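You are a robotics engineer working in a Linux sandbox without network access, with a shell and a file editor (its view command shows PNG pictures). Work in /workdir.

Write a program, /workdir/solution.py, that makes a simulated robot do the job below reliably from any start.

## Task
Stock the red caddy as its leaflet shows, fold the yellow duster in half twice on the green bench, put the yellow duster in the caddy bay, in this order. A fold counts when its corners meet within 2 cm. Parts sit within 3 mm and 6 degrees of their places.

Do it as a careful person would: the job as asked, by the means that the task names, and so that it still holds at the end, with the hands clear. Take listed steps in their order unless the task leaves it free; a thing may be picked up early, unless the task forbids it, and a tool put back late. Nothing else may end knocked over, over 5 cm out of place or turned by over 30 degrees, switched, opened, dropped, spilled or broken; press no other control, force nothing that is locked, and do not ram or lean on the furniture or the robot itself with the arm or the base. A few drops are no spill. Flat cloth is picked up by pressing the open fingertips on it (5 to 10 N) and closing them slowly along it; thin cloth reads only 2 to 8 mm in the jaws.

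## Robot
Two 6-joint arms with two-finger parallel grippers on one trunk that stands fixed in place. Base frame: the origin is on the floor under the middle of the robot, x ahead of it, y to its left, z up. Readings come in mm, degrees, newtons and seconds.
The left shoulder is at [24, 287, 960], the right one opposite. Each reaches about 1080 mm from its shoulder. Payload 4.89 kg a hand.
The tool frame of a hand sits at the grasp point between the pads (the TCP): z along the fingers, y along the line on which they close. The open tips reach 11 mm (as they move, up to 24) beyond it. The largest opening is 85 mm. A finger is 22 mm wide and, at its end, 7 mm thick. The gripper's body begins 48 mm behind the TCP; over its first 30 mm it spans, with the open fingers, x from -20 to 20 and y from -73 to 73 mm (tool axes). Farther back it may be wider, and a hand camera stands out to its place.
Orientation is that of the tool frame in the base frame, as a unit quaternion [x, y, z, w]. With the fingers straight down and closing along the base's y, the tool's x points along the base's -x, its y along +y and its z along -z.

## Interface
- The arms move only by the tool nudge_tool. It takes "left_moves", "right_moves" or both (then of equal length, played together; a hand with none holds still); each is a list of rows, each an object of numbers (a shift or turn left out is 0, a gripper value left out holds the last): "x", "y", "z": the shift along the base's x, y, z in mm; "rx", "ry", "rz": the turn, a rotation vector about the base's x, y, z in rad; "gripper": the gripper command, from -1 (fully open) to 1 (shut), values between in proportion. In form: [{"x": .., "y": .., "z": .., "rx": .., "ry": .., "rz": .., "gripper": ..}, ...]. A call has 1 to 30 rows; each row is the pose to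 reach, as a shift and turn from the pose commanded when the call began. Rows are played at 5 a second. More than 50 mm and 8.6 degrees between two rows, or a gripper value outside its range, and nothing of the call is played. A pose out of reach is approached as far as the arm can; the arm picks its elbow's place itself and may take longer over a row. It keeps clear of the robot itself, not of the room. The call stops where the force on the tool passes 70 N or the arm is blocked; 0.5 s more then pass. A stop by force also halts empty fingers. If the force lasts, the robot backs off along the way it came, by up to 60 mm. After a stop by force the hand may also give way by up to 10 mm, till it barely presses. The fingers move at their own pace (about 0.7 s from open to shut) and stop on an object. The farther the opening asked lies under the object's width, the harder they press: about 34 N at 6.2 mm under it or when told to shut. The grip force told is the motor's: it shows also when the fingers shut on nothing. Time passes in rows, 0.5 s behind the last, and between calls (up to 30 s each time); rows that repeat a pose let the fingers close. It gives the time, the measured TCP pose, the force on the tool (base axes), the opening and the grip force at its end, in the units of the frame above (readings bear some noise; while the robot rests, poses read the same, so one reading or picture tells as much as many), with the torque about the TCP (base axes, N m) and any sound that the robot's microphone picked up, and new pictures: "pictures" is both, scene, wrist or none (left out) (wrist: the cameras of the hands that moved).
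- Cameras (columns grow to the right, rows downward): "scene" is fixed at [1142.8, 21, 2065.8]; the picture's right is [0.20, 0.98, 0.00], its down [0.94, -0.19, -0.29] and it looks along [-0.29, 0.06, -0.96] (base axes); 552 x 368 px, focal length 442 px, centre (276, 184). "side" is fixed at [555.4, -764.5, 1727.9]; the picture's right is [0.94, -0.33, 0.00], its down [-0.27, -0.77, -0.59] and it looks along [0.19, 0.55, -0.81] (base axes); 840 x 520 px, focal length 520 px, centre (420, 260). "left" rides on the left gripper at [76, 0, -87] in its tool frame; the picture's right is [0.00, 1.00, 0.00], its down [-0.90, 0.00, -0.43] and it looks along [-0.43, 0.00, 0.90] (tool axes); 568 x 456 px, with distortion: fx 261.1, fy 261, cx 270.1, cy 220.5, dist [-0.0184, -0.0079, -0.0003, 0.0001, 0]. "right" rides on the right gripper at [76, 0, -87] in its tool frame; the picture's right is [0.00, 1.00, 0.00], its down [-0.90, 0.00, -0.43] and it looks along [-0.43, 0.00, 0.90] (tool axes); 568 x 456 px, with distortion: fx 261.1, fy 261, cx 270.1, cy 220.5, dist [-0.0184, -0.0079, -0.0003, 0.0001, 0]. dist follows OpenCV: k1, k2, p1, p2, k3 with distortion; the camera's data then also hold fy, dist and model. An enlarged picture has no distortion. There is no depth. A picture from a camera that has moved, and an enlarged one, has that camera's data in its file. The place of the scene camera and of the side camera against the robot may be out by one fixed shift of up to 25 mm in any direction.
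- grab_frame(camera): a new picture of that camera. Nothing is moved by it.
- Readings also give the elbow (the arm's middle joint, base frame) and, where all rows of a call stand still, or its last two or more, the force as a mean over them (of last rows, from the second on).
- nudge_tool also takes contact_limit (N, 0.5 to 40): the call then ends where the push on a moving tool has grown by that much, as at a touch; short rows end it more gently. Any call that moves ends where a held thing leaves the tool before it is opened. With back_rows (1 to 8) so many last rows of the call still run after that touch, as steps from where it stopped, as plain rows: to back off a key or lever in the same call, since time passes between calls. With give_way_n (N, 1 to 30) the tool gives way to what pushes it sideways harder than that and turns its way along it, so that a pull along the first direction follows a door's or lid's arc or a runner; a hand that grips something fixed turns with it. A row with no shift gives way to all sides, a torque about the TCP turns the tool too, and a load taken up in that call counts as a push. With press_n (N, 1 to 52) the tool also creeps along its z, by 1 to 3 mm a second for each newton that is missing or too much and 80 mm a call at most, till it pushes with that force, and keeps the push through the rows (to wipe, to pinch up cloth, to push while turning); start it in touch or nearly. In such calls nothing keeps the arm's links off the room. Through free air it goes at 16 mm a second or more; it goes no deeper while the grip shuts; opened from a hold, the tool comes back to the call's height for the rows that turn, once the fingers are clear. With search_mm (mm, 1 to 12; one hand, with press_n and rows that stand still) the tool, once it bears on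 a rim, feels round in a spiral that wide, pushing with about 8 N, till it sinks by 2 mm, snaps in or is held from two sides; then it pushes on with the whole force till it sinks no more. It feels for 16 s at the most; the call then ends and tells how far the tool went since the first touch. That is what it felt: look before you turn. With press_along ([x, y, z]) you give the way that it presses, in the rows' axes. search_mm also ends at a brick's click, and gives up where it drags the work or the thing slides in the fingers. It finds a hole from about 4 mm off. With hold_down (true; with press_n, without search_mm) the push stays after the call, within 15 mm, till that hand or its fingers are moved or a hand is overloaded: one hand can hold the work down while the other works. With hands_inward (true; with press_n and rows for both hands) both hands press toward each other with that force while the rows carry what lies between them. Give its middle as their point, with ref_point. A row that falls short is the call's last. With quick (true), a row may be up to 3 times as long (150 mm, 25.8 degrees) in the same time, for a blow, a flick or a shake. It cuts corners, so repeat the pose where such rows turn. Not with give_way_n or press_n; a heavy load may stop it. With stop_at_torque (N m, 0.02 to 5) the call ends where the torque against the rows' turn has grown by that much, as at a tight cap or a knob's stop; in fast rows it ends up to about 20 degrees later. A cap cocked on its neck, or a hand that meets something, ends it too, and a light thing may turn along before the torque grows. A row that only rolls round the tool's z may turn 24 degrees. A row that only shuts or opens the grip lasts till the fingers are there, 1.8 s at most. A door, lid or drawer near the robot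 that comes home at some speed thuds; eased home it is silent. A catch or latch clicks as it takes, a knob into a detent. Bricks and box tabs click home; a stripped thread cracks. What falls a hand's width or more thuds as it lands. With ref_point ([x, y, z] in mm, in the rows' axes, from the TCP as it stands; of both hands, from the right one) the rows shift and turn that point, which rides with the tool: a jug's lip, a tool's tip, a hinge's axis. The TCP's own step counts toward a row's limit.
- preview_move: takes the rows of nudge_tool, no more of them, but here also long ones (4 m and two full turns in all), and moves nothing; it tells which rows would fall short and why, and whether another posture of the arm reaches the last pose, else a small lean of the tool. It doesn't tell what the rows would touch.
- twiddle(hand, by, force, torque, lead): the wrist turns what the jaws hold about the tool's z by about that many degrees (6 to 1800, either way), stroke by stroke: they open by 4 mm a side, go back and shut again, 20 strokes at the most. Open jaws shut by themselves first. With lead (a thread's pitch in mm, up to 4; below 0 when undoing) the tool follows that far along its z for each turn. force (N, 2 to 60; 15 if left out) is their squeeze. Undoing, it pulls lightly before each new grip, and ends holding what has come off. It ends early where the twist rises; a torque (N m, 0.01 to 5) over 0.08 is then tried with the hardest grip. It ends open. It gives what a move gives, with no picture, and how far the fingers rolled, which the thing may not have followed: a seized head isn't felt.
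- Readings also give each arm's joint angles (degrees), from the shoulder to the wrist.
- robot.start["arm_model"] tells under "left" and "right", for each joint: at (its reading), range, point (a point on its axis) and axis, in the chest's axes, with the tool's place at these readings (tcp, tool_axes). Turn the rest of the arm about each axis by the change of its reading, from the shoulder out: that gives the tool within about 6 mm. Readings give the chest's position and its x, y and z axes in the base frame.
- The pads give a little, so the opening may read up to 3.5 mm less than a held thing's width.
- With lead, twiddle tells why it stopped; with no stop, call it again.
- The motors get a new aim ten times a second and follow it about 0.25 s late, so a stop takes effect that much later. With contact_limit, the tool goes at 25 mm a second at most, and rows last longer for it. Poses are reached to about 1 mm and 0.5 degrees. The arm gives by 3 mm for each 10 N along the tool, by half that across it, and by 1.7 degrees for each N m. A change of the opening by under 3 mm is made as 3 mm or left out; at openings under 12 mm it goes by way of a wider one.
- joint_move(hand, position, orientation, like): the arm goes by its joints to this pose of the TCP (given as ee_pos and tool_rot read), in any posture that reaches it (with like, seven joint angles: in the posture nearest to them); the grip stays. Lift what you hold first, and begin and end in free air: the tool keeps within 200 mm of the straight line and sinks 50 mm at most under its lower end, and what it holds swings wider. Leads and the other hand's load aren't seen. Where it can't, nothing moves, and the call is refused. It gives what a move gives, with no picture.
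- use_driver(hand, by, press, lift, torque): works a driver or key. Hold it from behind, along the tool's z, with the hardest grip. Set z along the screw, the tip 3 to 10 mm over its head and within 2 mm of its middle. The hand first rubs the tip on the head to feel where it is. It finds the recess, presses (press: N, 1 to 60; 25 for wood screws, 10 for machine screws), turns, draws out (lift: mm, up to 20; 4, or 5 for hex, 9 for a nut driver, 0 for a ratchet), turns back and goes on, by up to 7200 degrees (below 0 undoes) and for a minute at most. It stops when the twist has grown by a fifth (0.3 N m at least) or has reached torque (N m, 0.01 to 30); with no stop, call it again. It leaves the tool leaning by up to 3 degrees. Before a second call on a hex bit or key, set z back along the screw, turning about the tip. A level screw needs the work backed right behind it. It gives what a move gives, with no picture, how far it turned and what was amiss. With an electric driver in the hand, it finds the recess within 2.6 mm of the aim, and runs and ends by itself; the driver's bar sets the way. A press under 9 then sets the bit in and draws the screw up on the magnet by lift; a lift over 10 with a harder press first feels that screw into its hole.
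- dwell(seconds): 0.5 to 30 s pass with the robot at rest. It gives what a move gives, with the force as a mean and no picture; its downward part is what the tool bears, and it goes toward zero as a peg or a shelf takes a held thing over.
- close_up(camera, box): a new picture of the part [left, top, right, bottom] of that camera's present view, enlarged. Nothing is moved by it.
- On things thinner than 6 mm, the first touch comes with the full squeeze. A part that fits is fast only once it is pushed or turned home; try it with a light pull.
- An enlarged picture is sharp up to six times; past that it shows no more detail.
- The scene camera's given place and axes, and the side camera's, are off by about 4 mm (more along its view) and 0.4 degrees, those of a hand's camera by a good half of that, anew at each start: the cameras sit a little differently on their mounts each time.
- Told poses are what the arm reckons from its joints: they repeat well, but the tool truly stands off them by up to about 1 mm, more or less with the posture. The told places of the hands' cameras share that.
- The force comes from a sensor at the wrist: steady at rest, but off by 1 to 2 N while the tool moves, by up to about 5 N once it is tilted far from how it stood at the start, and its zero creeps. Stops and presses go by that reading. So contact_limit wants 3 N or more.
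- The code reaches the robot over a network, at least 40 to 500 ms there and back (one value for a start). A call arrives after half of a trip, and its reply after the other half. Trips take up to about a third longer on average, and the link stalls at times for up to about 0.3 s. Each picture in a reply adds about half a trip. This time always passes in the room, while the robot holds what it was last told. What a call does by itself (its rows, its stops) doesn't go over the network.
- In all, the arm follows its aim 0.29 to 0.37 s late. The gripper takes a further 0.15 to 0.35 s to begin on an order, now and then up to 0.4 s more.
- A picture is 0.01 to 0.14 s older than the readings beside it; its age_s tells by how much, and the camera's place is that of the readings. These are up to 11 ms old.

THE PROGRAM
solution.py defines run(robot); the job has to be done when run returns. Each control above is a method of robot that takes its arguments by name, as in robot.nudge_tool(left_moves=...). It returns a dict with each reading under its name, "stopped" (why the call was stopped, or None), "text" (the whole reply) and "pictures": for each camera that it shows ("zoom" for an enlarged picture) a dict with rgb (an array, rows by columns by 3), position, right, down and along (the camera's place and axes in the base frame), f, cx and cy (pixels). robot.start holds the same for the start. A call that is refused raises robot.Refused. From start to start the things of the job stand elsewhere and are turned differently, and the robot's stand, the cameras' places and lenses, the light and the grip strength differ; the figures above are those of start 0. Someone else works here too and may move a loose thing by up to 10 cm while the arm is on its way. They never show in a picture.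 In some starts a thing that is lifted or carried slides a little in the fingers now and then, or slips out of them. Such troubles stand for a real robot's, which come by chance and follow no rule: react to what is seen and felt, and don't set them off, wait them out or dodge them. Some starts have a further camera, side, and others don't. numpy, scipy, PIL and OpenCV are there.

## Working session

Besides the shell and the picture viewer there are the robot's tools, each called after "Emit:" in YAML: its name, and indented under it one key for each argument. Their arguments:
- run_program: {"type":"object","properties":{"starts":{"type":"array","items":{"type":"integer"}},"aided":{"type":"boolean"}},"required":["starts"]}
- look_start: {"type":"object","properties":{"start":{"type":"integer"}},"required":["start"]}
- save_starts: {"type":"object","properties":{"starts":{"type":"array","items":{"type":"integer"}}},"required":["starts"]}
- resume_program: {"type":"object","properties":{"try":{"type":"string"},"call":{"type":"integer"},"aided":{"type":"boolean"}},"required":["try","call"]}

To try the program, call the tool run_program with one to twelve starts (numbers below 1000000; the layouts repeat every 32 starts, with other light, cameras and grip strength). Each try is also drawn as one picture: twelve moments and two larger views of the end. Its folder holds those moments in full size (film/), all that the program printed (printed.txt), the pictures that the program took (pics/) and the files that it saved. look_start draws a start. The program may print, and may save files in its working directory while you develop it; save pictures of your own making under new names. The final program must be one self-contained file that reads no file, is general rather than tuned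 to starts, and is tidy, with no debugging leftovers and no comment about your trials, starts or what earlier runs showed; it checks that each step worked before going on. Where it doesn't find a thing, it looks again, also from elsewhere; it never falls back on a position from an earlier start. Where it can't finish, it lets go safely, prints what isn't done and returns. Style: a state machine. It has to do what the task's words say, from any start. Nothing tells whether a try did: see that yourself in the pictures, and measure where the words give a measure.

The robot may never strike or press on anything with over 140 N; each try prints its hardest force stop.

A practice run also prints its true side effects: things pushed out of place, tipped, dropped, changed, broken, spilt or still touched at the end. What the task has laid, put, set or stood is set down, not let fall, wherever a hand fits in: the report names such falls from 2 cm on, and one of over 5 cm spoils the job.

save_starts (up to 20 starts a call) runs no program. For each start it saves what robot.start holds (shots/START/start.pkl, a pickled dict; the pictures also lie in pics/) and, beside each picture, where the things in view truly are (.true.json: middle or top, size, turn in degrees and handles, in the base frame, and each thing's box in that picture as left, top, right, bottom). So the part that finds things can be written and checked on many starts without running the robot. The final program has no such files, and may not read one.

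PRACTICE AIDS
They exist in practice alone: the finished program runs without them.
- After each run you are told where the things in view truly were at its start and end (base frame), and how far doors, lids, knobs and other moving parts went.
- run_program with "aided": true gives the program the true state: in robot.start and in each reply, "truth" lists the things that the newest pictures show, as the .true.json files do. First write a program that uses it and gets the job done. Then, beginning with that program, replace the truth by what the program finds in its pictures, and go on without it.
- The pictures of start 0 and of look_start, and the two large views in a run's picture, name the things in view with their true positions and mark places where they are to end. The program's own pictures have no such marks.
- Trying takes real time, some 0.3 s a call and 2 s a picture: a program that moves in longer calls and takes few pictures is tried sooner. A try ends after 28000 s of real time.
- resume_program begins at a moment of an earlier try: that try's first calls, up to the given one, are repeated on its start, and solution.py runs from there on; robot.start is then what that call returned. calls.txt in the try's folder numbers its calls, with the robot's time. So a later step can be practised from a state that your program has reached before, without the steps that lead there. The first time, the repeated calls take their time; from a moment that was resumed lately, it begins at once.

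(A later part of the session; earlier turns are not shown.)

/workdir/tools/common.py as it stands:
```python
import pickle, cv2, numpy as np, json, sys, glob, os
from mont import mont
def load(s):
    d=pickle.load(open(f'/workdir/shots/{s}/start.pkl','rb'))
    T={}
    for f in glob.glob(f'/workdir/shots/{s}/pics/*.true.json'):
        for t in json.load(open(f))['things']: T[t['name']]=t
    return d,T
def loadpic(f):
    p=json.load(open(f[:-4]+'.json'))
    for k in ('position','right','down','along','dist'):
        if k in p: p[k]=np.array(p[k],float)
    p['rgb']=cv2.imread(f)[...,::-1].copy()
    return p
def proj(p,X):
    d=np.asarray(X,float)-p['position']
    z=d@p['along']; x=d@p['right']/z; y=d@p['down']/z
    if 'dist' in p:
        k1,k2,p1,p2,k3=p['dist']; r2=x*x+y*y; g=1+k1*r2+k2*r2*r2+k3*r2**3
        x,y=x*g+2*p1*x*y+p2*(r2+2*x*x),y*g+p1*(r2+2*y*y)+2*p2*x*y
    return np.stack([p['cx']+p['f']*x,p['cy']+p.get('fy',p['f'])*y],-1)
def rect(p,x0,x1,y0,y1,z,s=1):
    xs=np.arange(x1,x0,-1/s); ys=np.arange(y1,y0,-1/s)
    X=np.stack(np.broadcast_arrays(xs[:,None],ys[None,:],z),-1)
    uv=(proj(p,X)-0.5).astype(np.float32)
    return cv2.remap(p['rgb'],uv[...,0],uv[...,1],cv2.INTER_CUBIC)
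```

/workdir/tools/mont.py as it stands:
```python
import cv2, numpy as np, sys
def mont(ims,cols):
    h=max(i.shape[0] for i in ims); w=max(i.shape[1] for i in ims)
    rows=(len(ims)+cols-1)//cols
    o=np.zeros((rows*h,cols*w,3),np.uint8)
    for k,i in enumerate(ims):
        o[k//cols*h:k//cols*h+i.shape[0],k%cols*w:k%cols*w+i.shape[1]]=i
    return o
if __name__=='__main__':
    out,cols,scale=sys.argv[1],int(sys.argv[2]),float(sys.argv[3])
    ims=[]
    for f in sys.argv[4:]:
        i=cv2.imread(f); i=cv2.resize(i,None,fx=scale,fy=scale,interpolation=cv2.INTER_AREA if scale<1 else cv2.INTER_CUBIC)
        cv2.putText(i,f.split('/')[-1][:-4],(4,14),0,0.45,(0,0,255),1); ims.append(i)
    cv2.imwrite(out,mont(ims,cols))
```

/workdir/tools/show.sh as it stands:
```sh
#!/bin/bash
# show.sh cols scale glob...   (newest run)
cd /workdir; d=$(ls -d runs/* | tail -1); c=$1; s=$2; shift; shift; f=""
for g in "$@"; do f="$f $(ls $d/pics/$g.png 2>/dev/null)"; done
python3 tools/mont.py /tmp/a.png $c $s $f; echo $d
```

Emit:
run_program:
  starts: [0]
  aided: true

```text
start 0: the program ran to its end; ended at 41 s after 31 calls; force stops 0; side effects: none; picture: runs/011_start0/film.png
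truly, at the start (base frame, mm): oil dropper middle [701.0, -442.0, 791.0], turned 124.0 degrees; thread locker middle [804.0, -11.0, 775.0], turned -23.0 degrees; grease pot middle [663.0, -286.0, 767.0], turned -109.0 degrees; sealant stick middle [640.0, -454.0, 777.0], turned 31.0 degrees; leak tester middle [668.0, -77.0, 787.0], turned -7.0 degrees; graphite puffer middle [641.0, -187.0, 778.0], turned 154.0 degrees; yellow duster middle [830.0, 210.0, 742.0], its own corners [[649.0, 293.0, 741.0], [727.0, 46.0, 741.0], [1013.0, 112.0, 741.0], [927.0, 395.0, 741.0]], 94% lying open; green bench top [946.0, 60.0, 740.0], turned -90.0 degrees; caddy bay top [824.0, -240.0, 744.0], turned -90.0 degrees
truly, at the end (base frame, mm): oil dropper middle [701.0, -442.0, 791.0], turned 124.0 degrees; thread locker middle [804.0, -11.0, 775.0], turned -23.0 degrees; grease pot middle [663.0, -286.0, 767.0], turned -109.0 degrees; sealant stick middle [640.0, -454.0, 777.0], turned 31.0 degrees; leak tester middle [668.0, -77.0, 787.0], turned -7.0 degrees; graphite puffer middle [641.0, -187.0, 778.0], turned 154.0 degrees; yellow duster middle [830.0, 210.0, 742.0], its own corners [[649.0, 293.0, 741.0], [727.0, 46.0, 741.0], [1013.0, 112.0, 741.0], [927.0, 395.0, 741.0]], 94% lying open; green bench top [946.0, 60.0, 740.0], turned -90.0 degrees; caddy bay top [824.0, -240.0, 744.0], turned -90.0 degrees; red caddy middle [856.0, -240.0, 753.0], turned -90.0 degrees
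dict_keys(['oil dropper', 'thread locker', 'grease pot', 'sealant stick', 'leak tester', 'graphite puffer', 'yellow duster', 'green bench', 'caddy bay'])
```

```bash
cd /workdir; tools/show.sh 4 0.7 '*zoom'
```

```text
runs/011_start0
```

View /tmp/a.png

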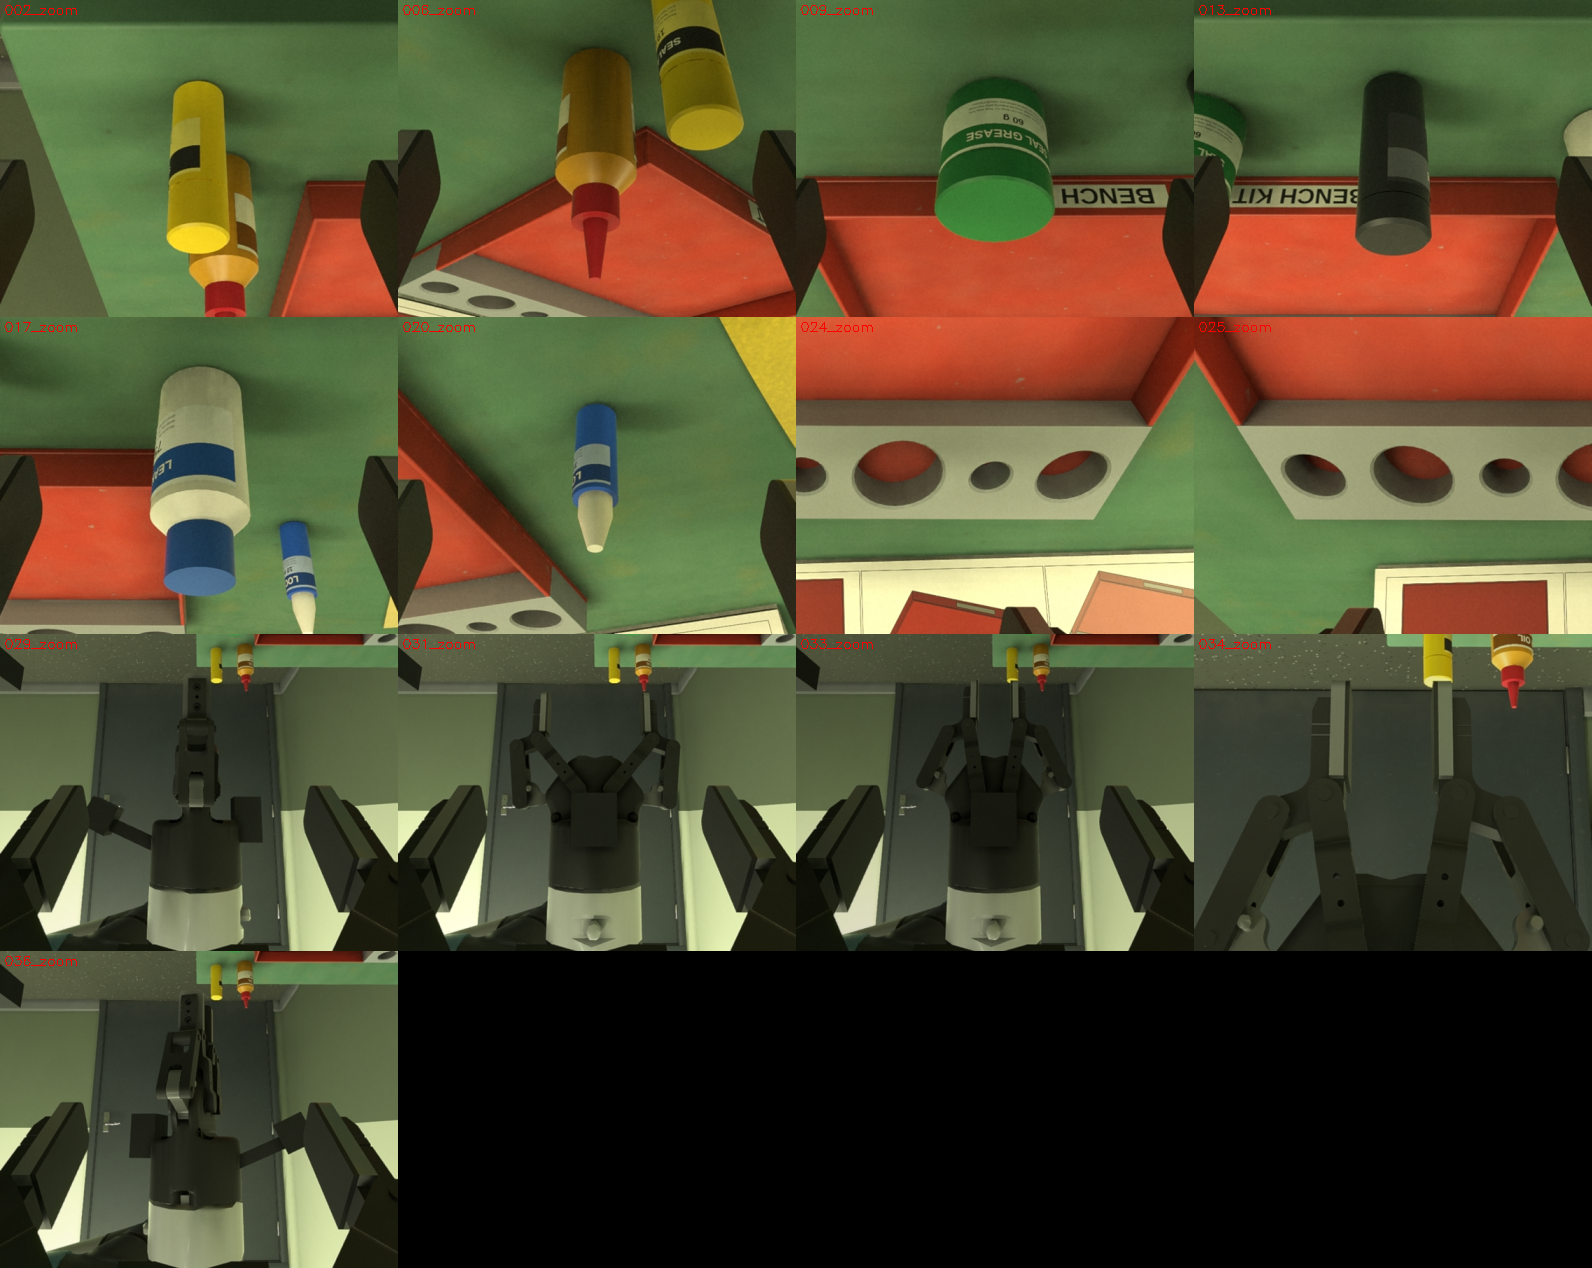

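```bash
cd /workdir/tools; cat > /tmp/r.py <<'E'
from common import *
def plane(p,O,U,V,u0,u1,v0,v1,s,grid=10):
    us=u0+(np.arange(int((u1-u0)*s))+.5)/s; vs=v1-(np.arange(int((v1-v0)*s))+.5)/s
    X=np.array(O)+us[None,:,None]*np.array(U)+vs[:,None,None]*np.array(V)
    uv=(proj(p,X)-.5).astype(np.float32); i=cv2.remap(p['rgb'],uv[...,0],uv[...,1],cv2.INTER_CUBIC)[...,::-1].copy()
    i=(255*(i/255.)**.7).astype(np.uint8); o=i.copy()
    for u in range(int(np.ceil(u0/grid))*grid,int(u1),grid):
        cv2.line(o,(int((u-u0)*s),0),(int((u-u0)*s),9999),(255,255,255),1); cv2.putText(i,str(u),(int((u-u0)*s)-8,10),0,.33,(0,255,255))
    for v in range(int(np.ceil(v0/grid))*grid,int(v1),grid):
        cv2.line(o,(0,int((v1-v)*s)),(9999,int((v1-v)*s)),(255,255,255),1); cv2.putText(i,str(v),(0,int((v1-v)*s)),0,.33,(0,255,255))
    return cv2.addWeighted(i,.8,o,.2,0)
D='/workdir/runs/011_start0/pics/'
d,T=load(0); ims=[]
for nm,f in zip(['sealant stick','oil dropper','grease pot','graphite puffer','leak tester','thread locker'],['003','006','009','013','017','020']):
    p=loadpic(D+f+'_zoom.png'); c=np.array(T[nm]['centre']); c[2]=740; v=c-p['position']; v[2]=0; v/=np.linalg.norm(v)
    ims.append(plane(p,c,[v[1],-v[0],0],[0,0,1],-32,32,-15,112,4.2))
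a=mont(ims,6)
p=loadpic(D+'024_zoom.png'); b1=plane(p,[824,-240,766],[0,-1,0],[1,0,0],-160,0,100,180,5)
p=loadpic(D+'025_zoom.png'); b2=plane(p,[824,-240,766],[0,-1,0],[1,0,0],0,160,100,180,5)
g=[plane(loadpic(D+f+'_zoom.png'),[600,-100,1000],[1,0,0],[0,0,1],-100,100,-30,170,2.68) for f in ('029','031','033')]
cv2.imwrite('/tmp/a.png',np.vstack([a[:,:1600],np.hstack([b1,b2])[:,:1600],np.hstack(g)[:,:1600]]))
E
PYTHONPATH=. python3 /tmp/r.py
```

```text
Traceback (most recent call last):
  File "/tmp/r.py", line 1, in <module>
    from common import *
  File "/workdir/tools/common.py", line 1, in <module>
    import pickle, cv2, numpy as np, json, sys, glob, os
ModuleNotFoundError: No module named 'cv2'
```

View /tmp/a.png

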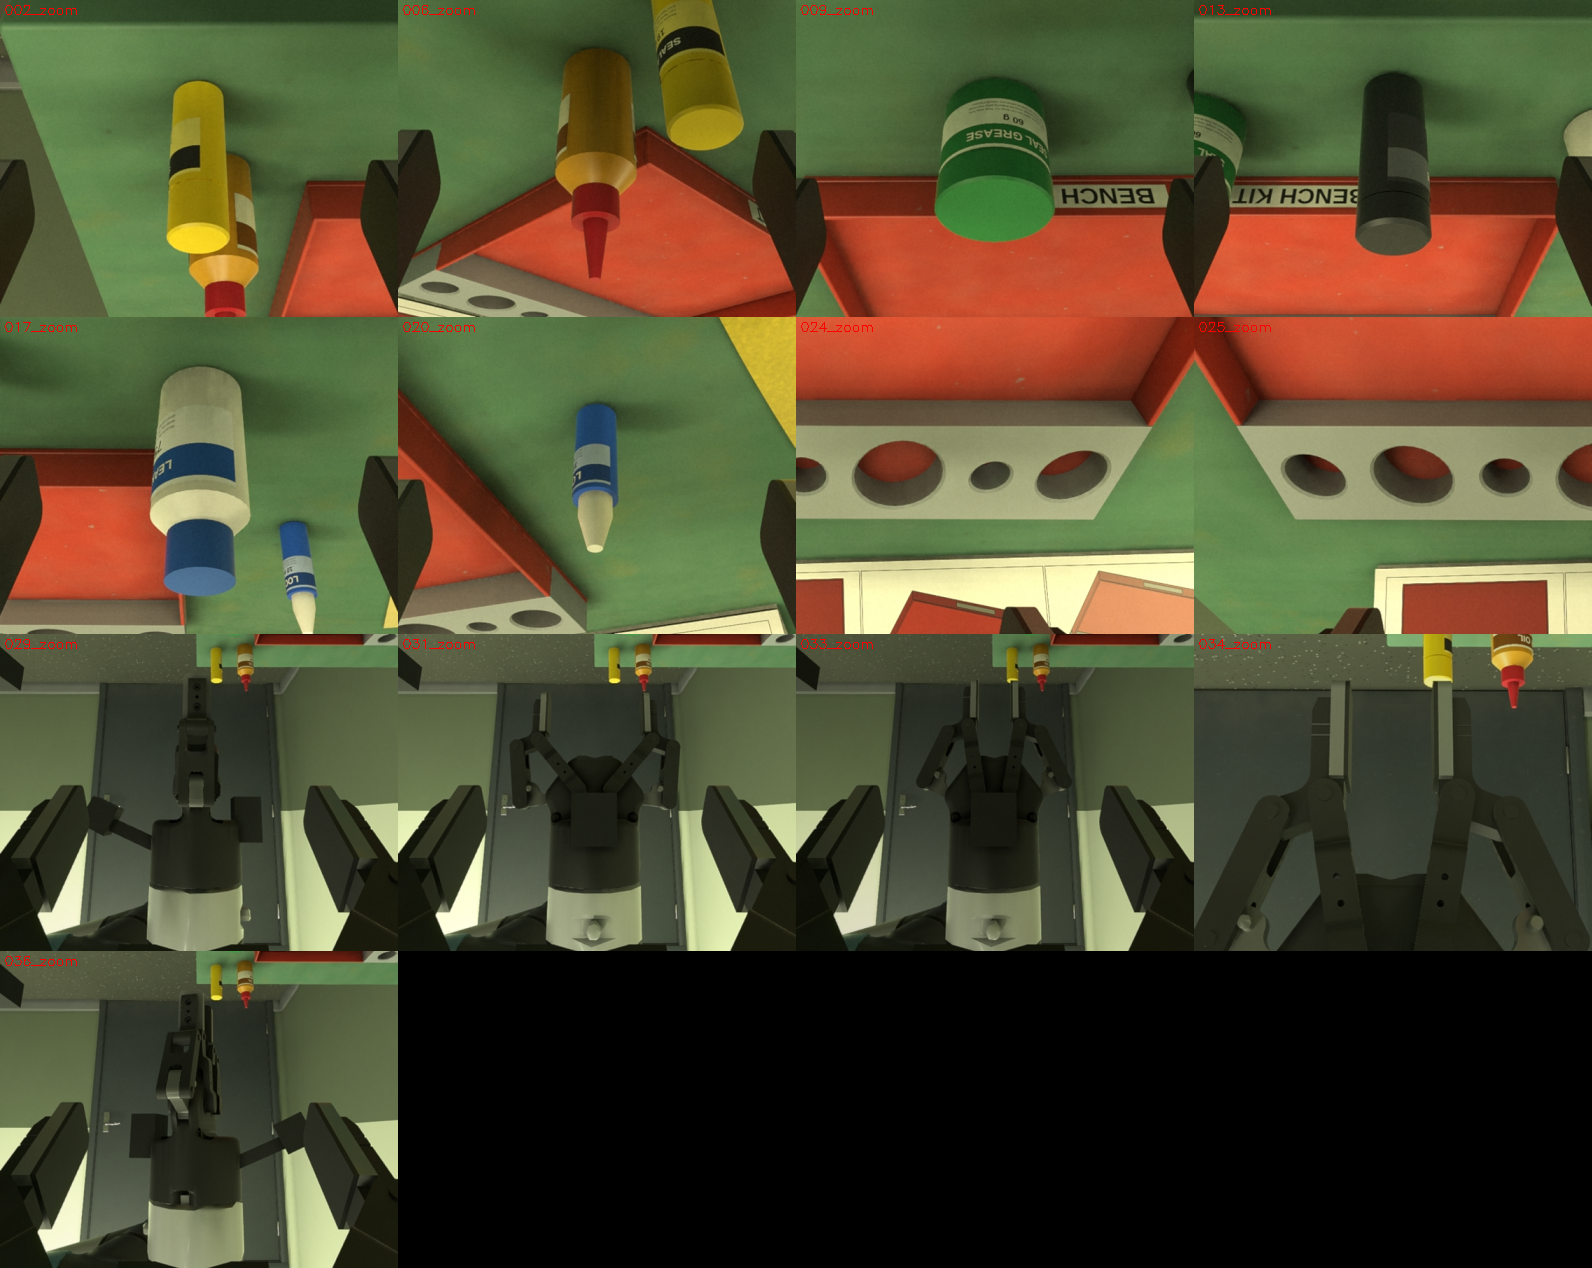

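```bash
cd /workdir/tools; cp /tmp/r.py r.py; python3 r.py && echo ok
```

```text
Traceback (most recent call last):
  File "/workdir/tools/r.py", line 15, in <module>
    p=loadpic(D+f+'_zoom.png'); c=np.array(T[nm]['centre']); c[2]=740; v=c-p['position']; v[2]=0; v/=np.linalg.norm(v)
  File "/workdir/tools/common.py", line 10, in loadpic
    p=json.load(open(f[:-4]+'.json'))
                ~~~~^^^^^^^^^^^^^^^^
FileNotFoundError: [Errno 2] No such file or directory: '/workdir/runs/011_start0/pics/003_zoom.json'
```

View /tmp/a.png

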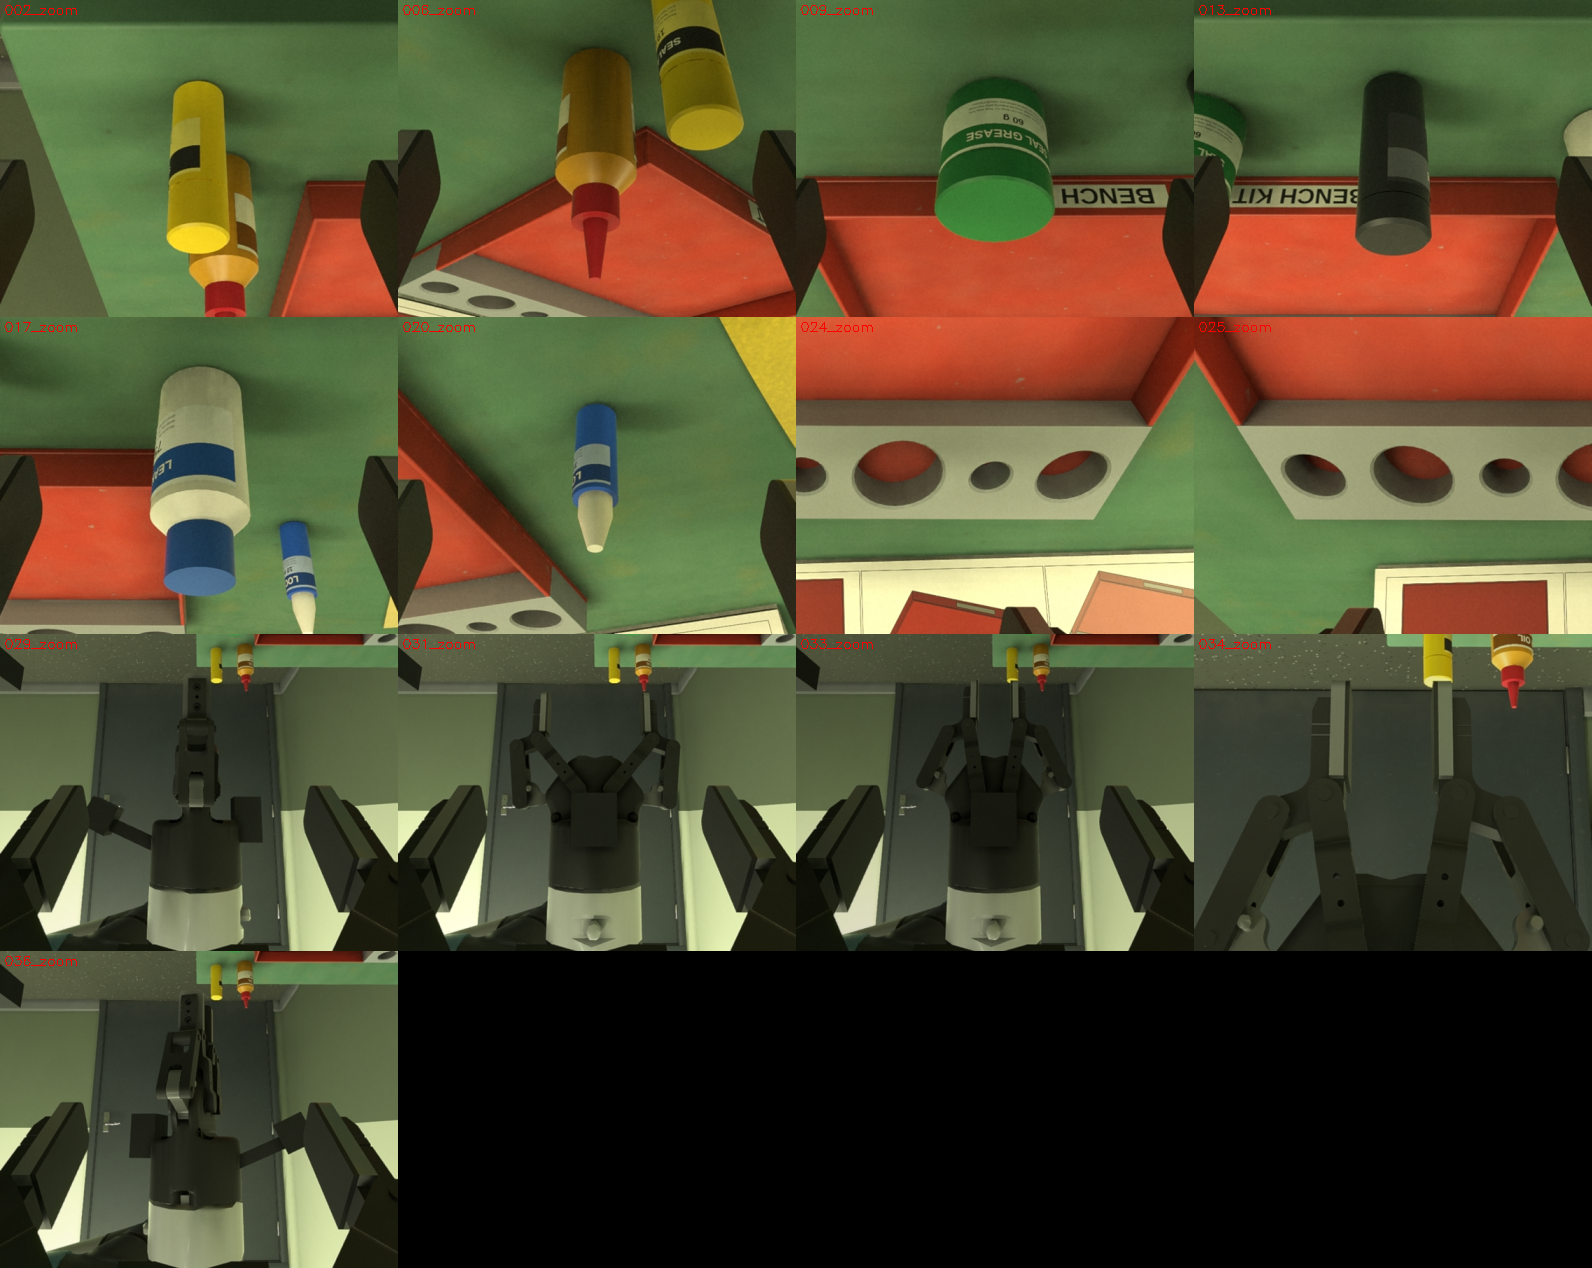

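```bash
cd /workdir/tools; rm -f /tmp/a.png; Z=($(ls ../runs/011_start0/pics/*zoom.png | xargs -n1 basename | cut -c1-3)); echo ${Z[@]}
sed -i "s/\['003','006','009','013','017','020'\]/['${Z[0]}','${Z[1]}','${Z[2]}','${Z[3]}','${Z[4]}','${Z[5]}']/; s/024_zoom/${Z[6]}_zoom/; s/025_zoom/${Z[7]}_zoom/; s/('029','031','033')/('${Z[8]}','${Z[9]}','${Z[10]}')/" r.py; python3 r.py && echo ok; sed -i 's/^cd \/workdir; d=/rm -f \/tmp\/a.png; cd \/workdir; d=/' show.sh
```

```text
002 006 009 013 017 020 024 025 029 031 033 034 036
ok
```

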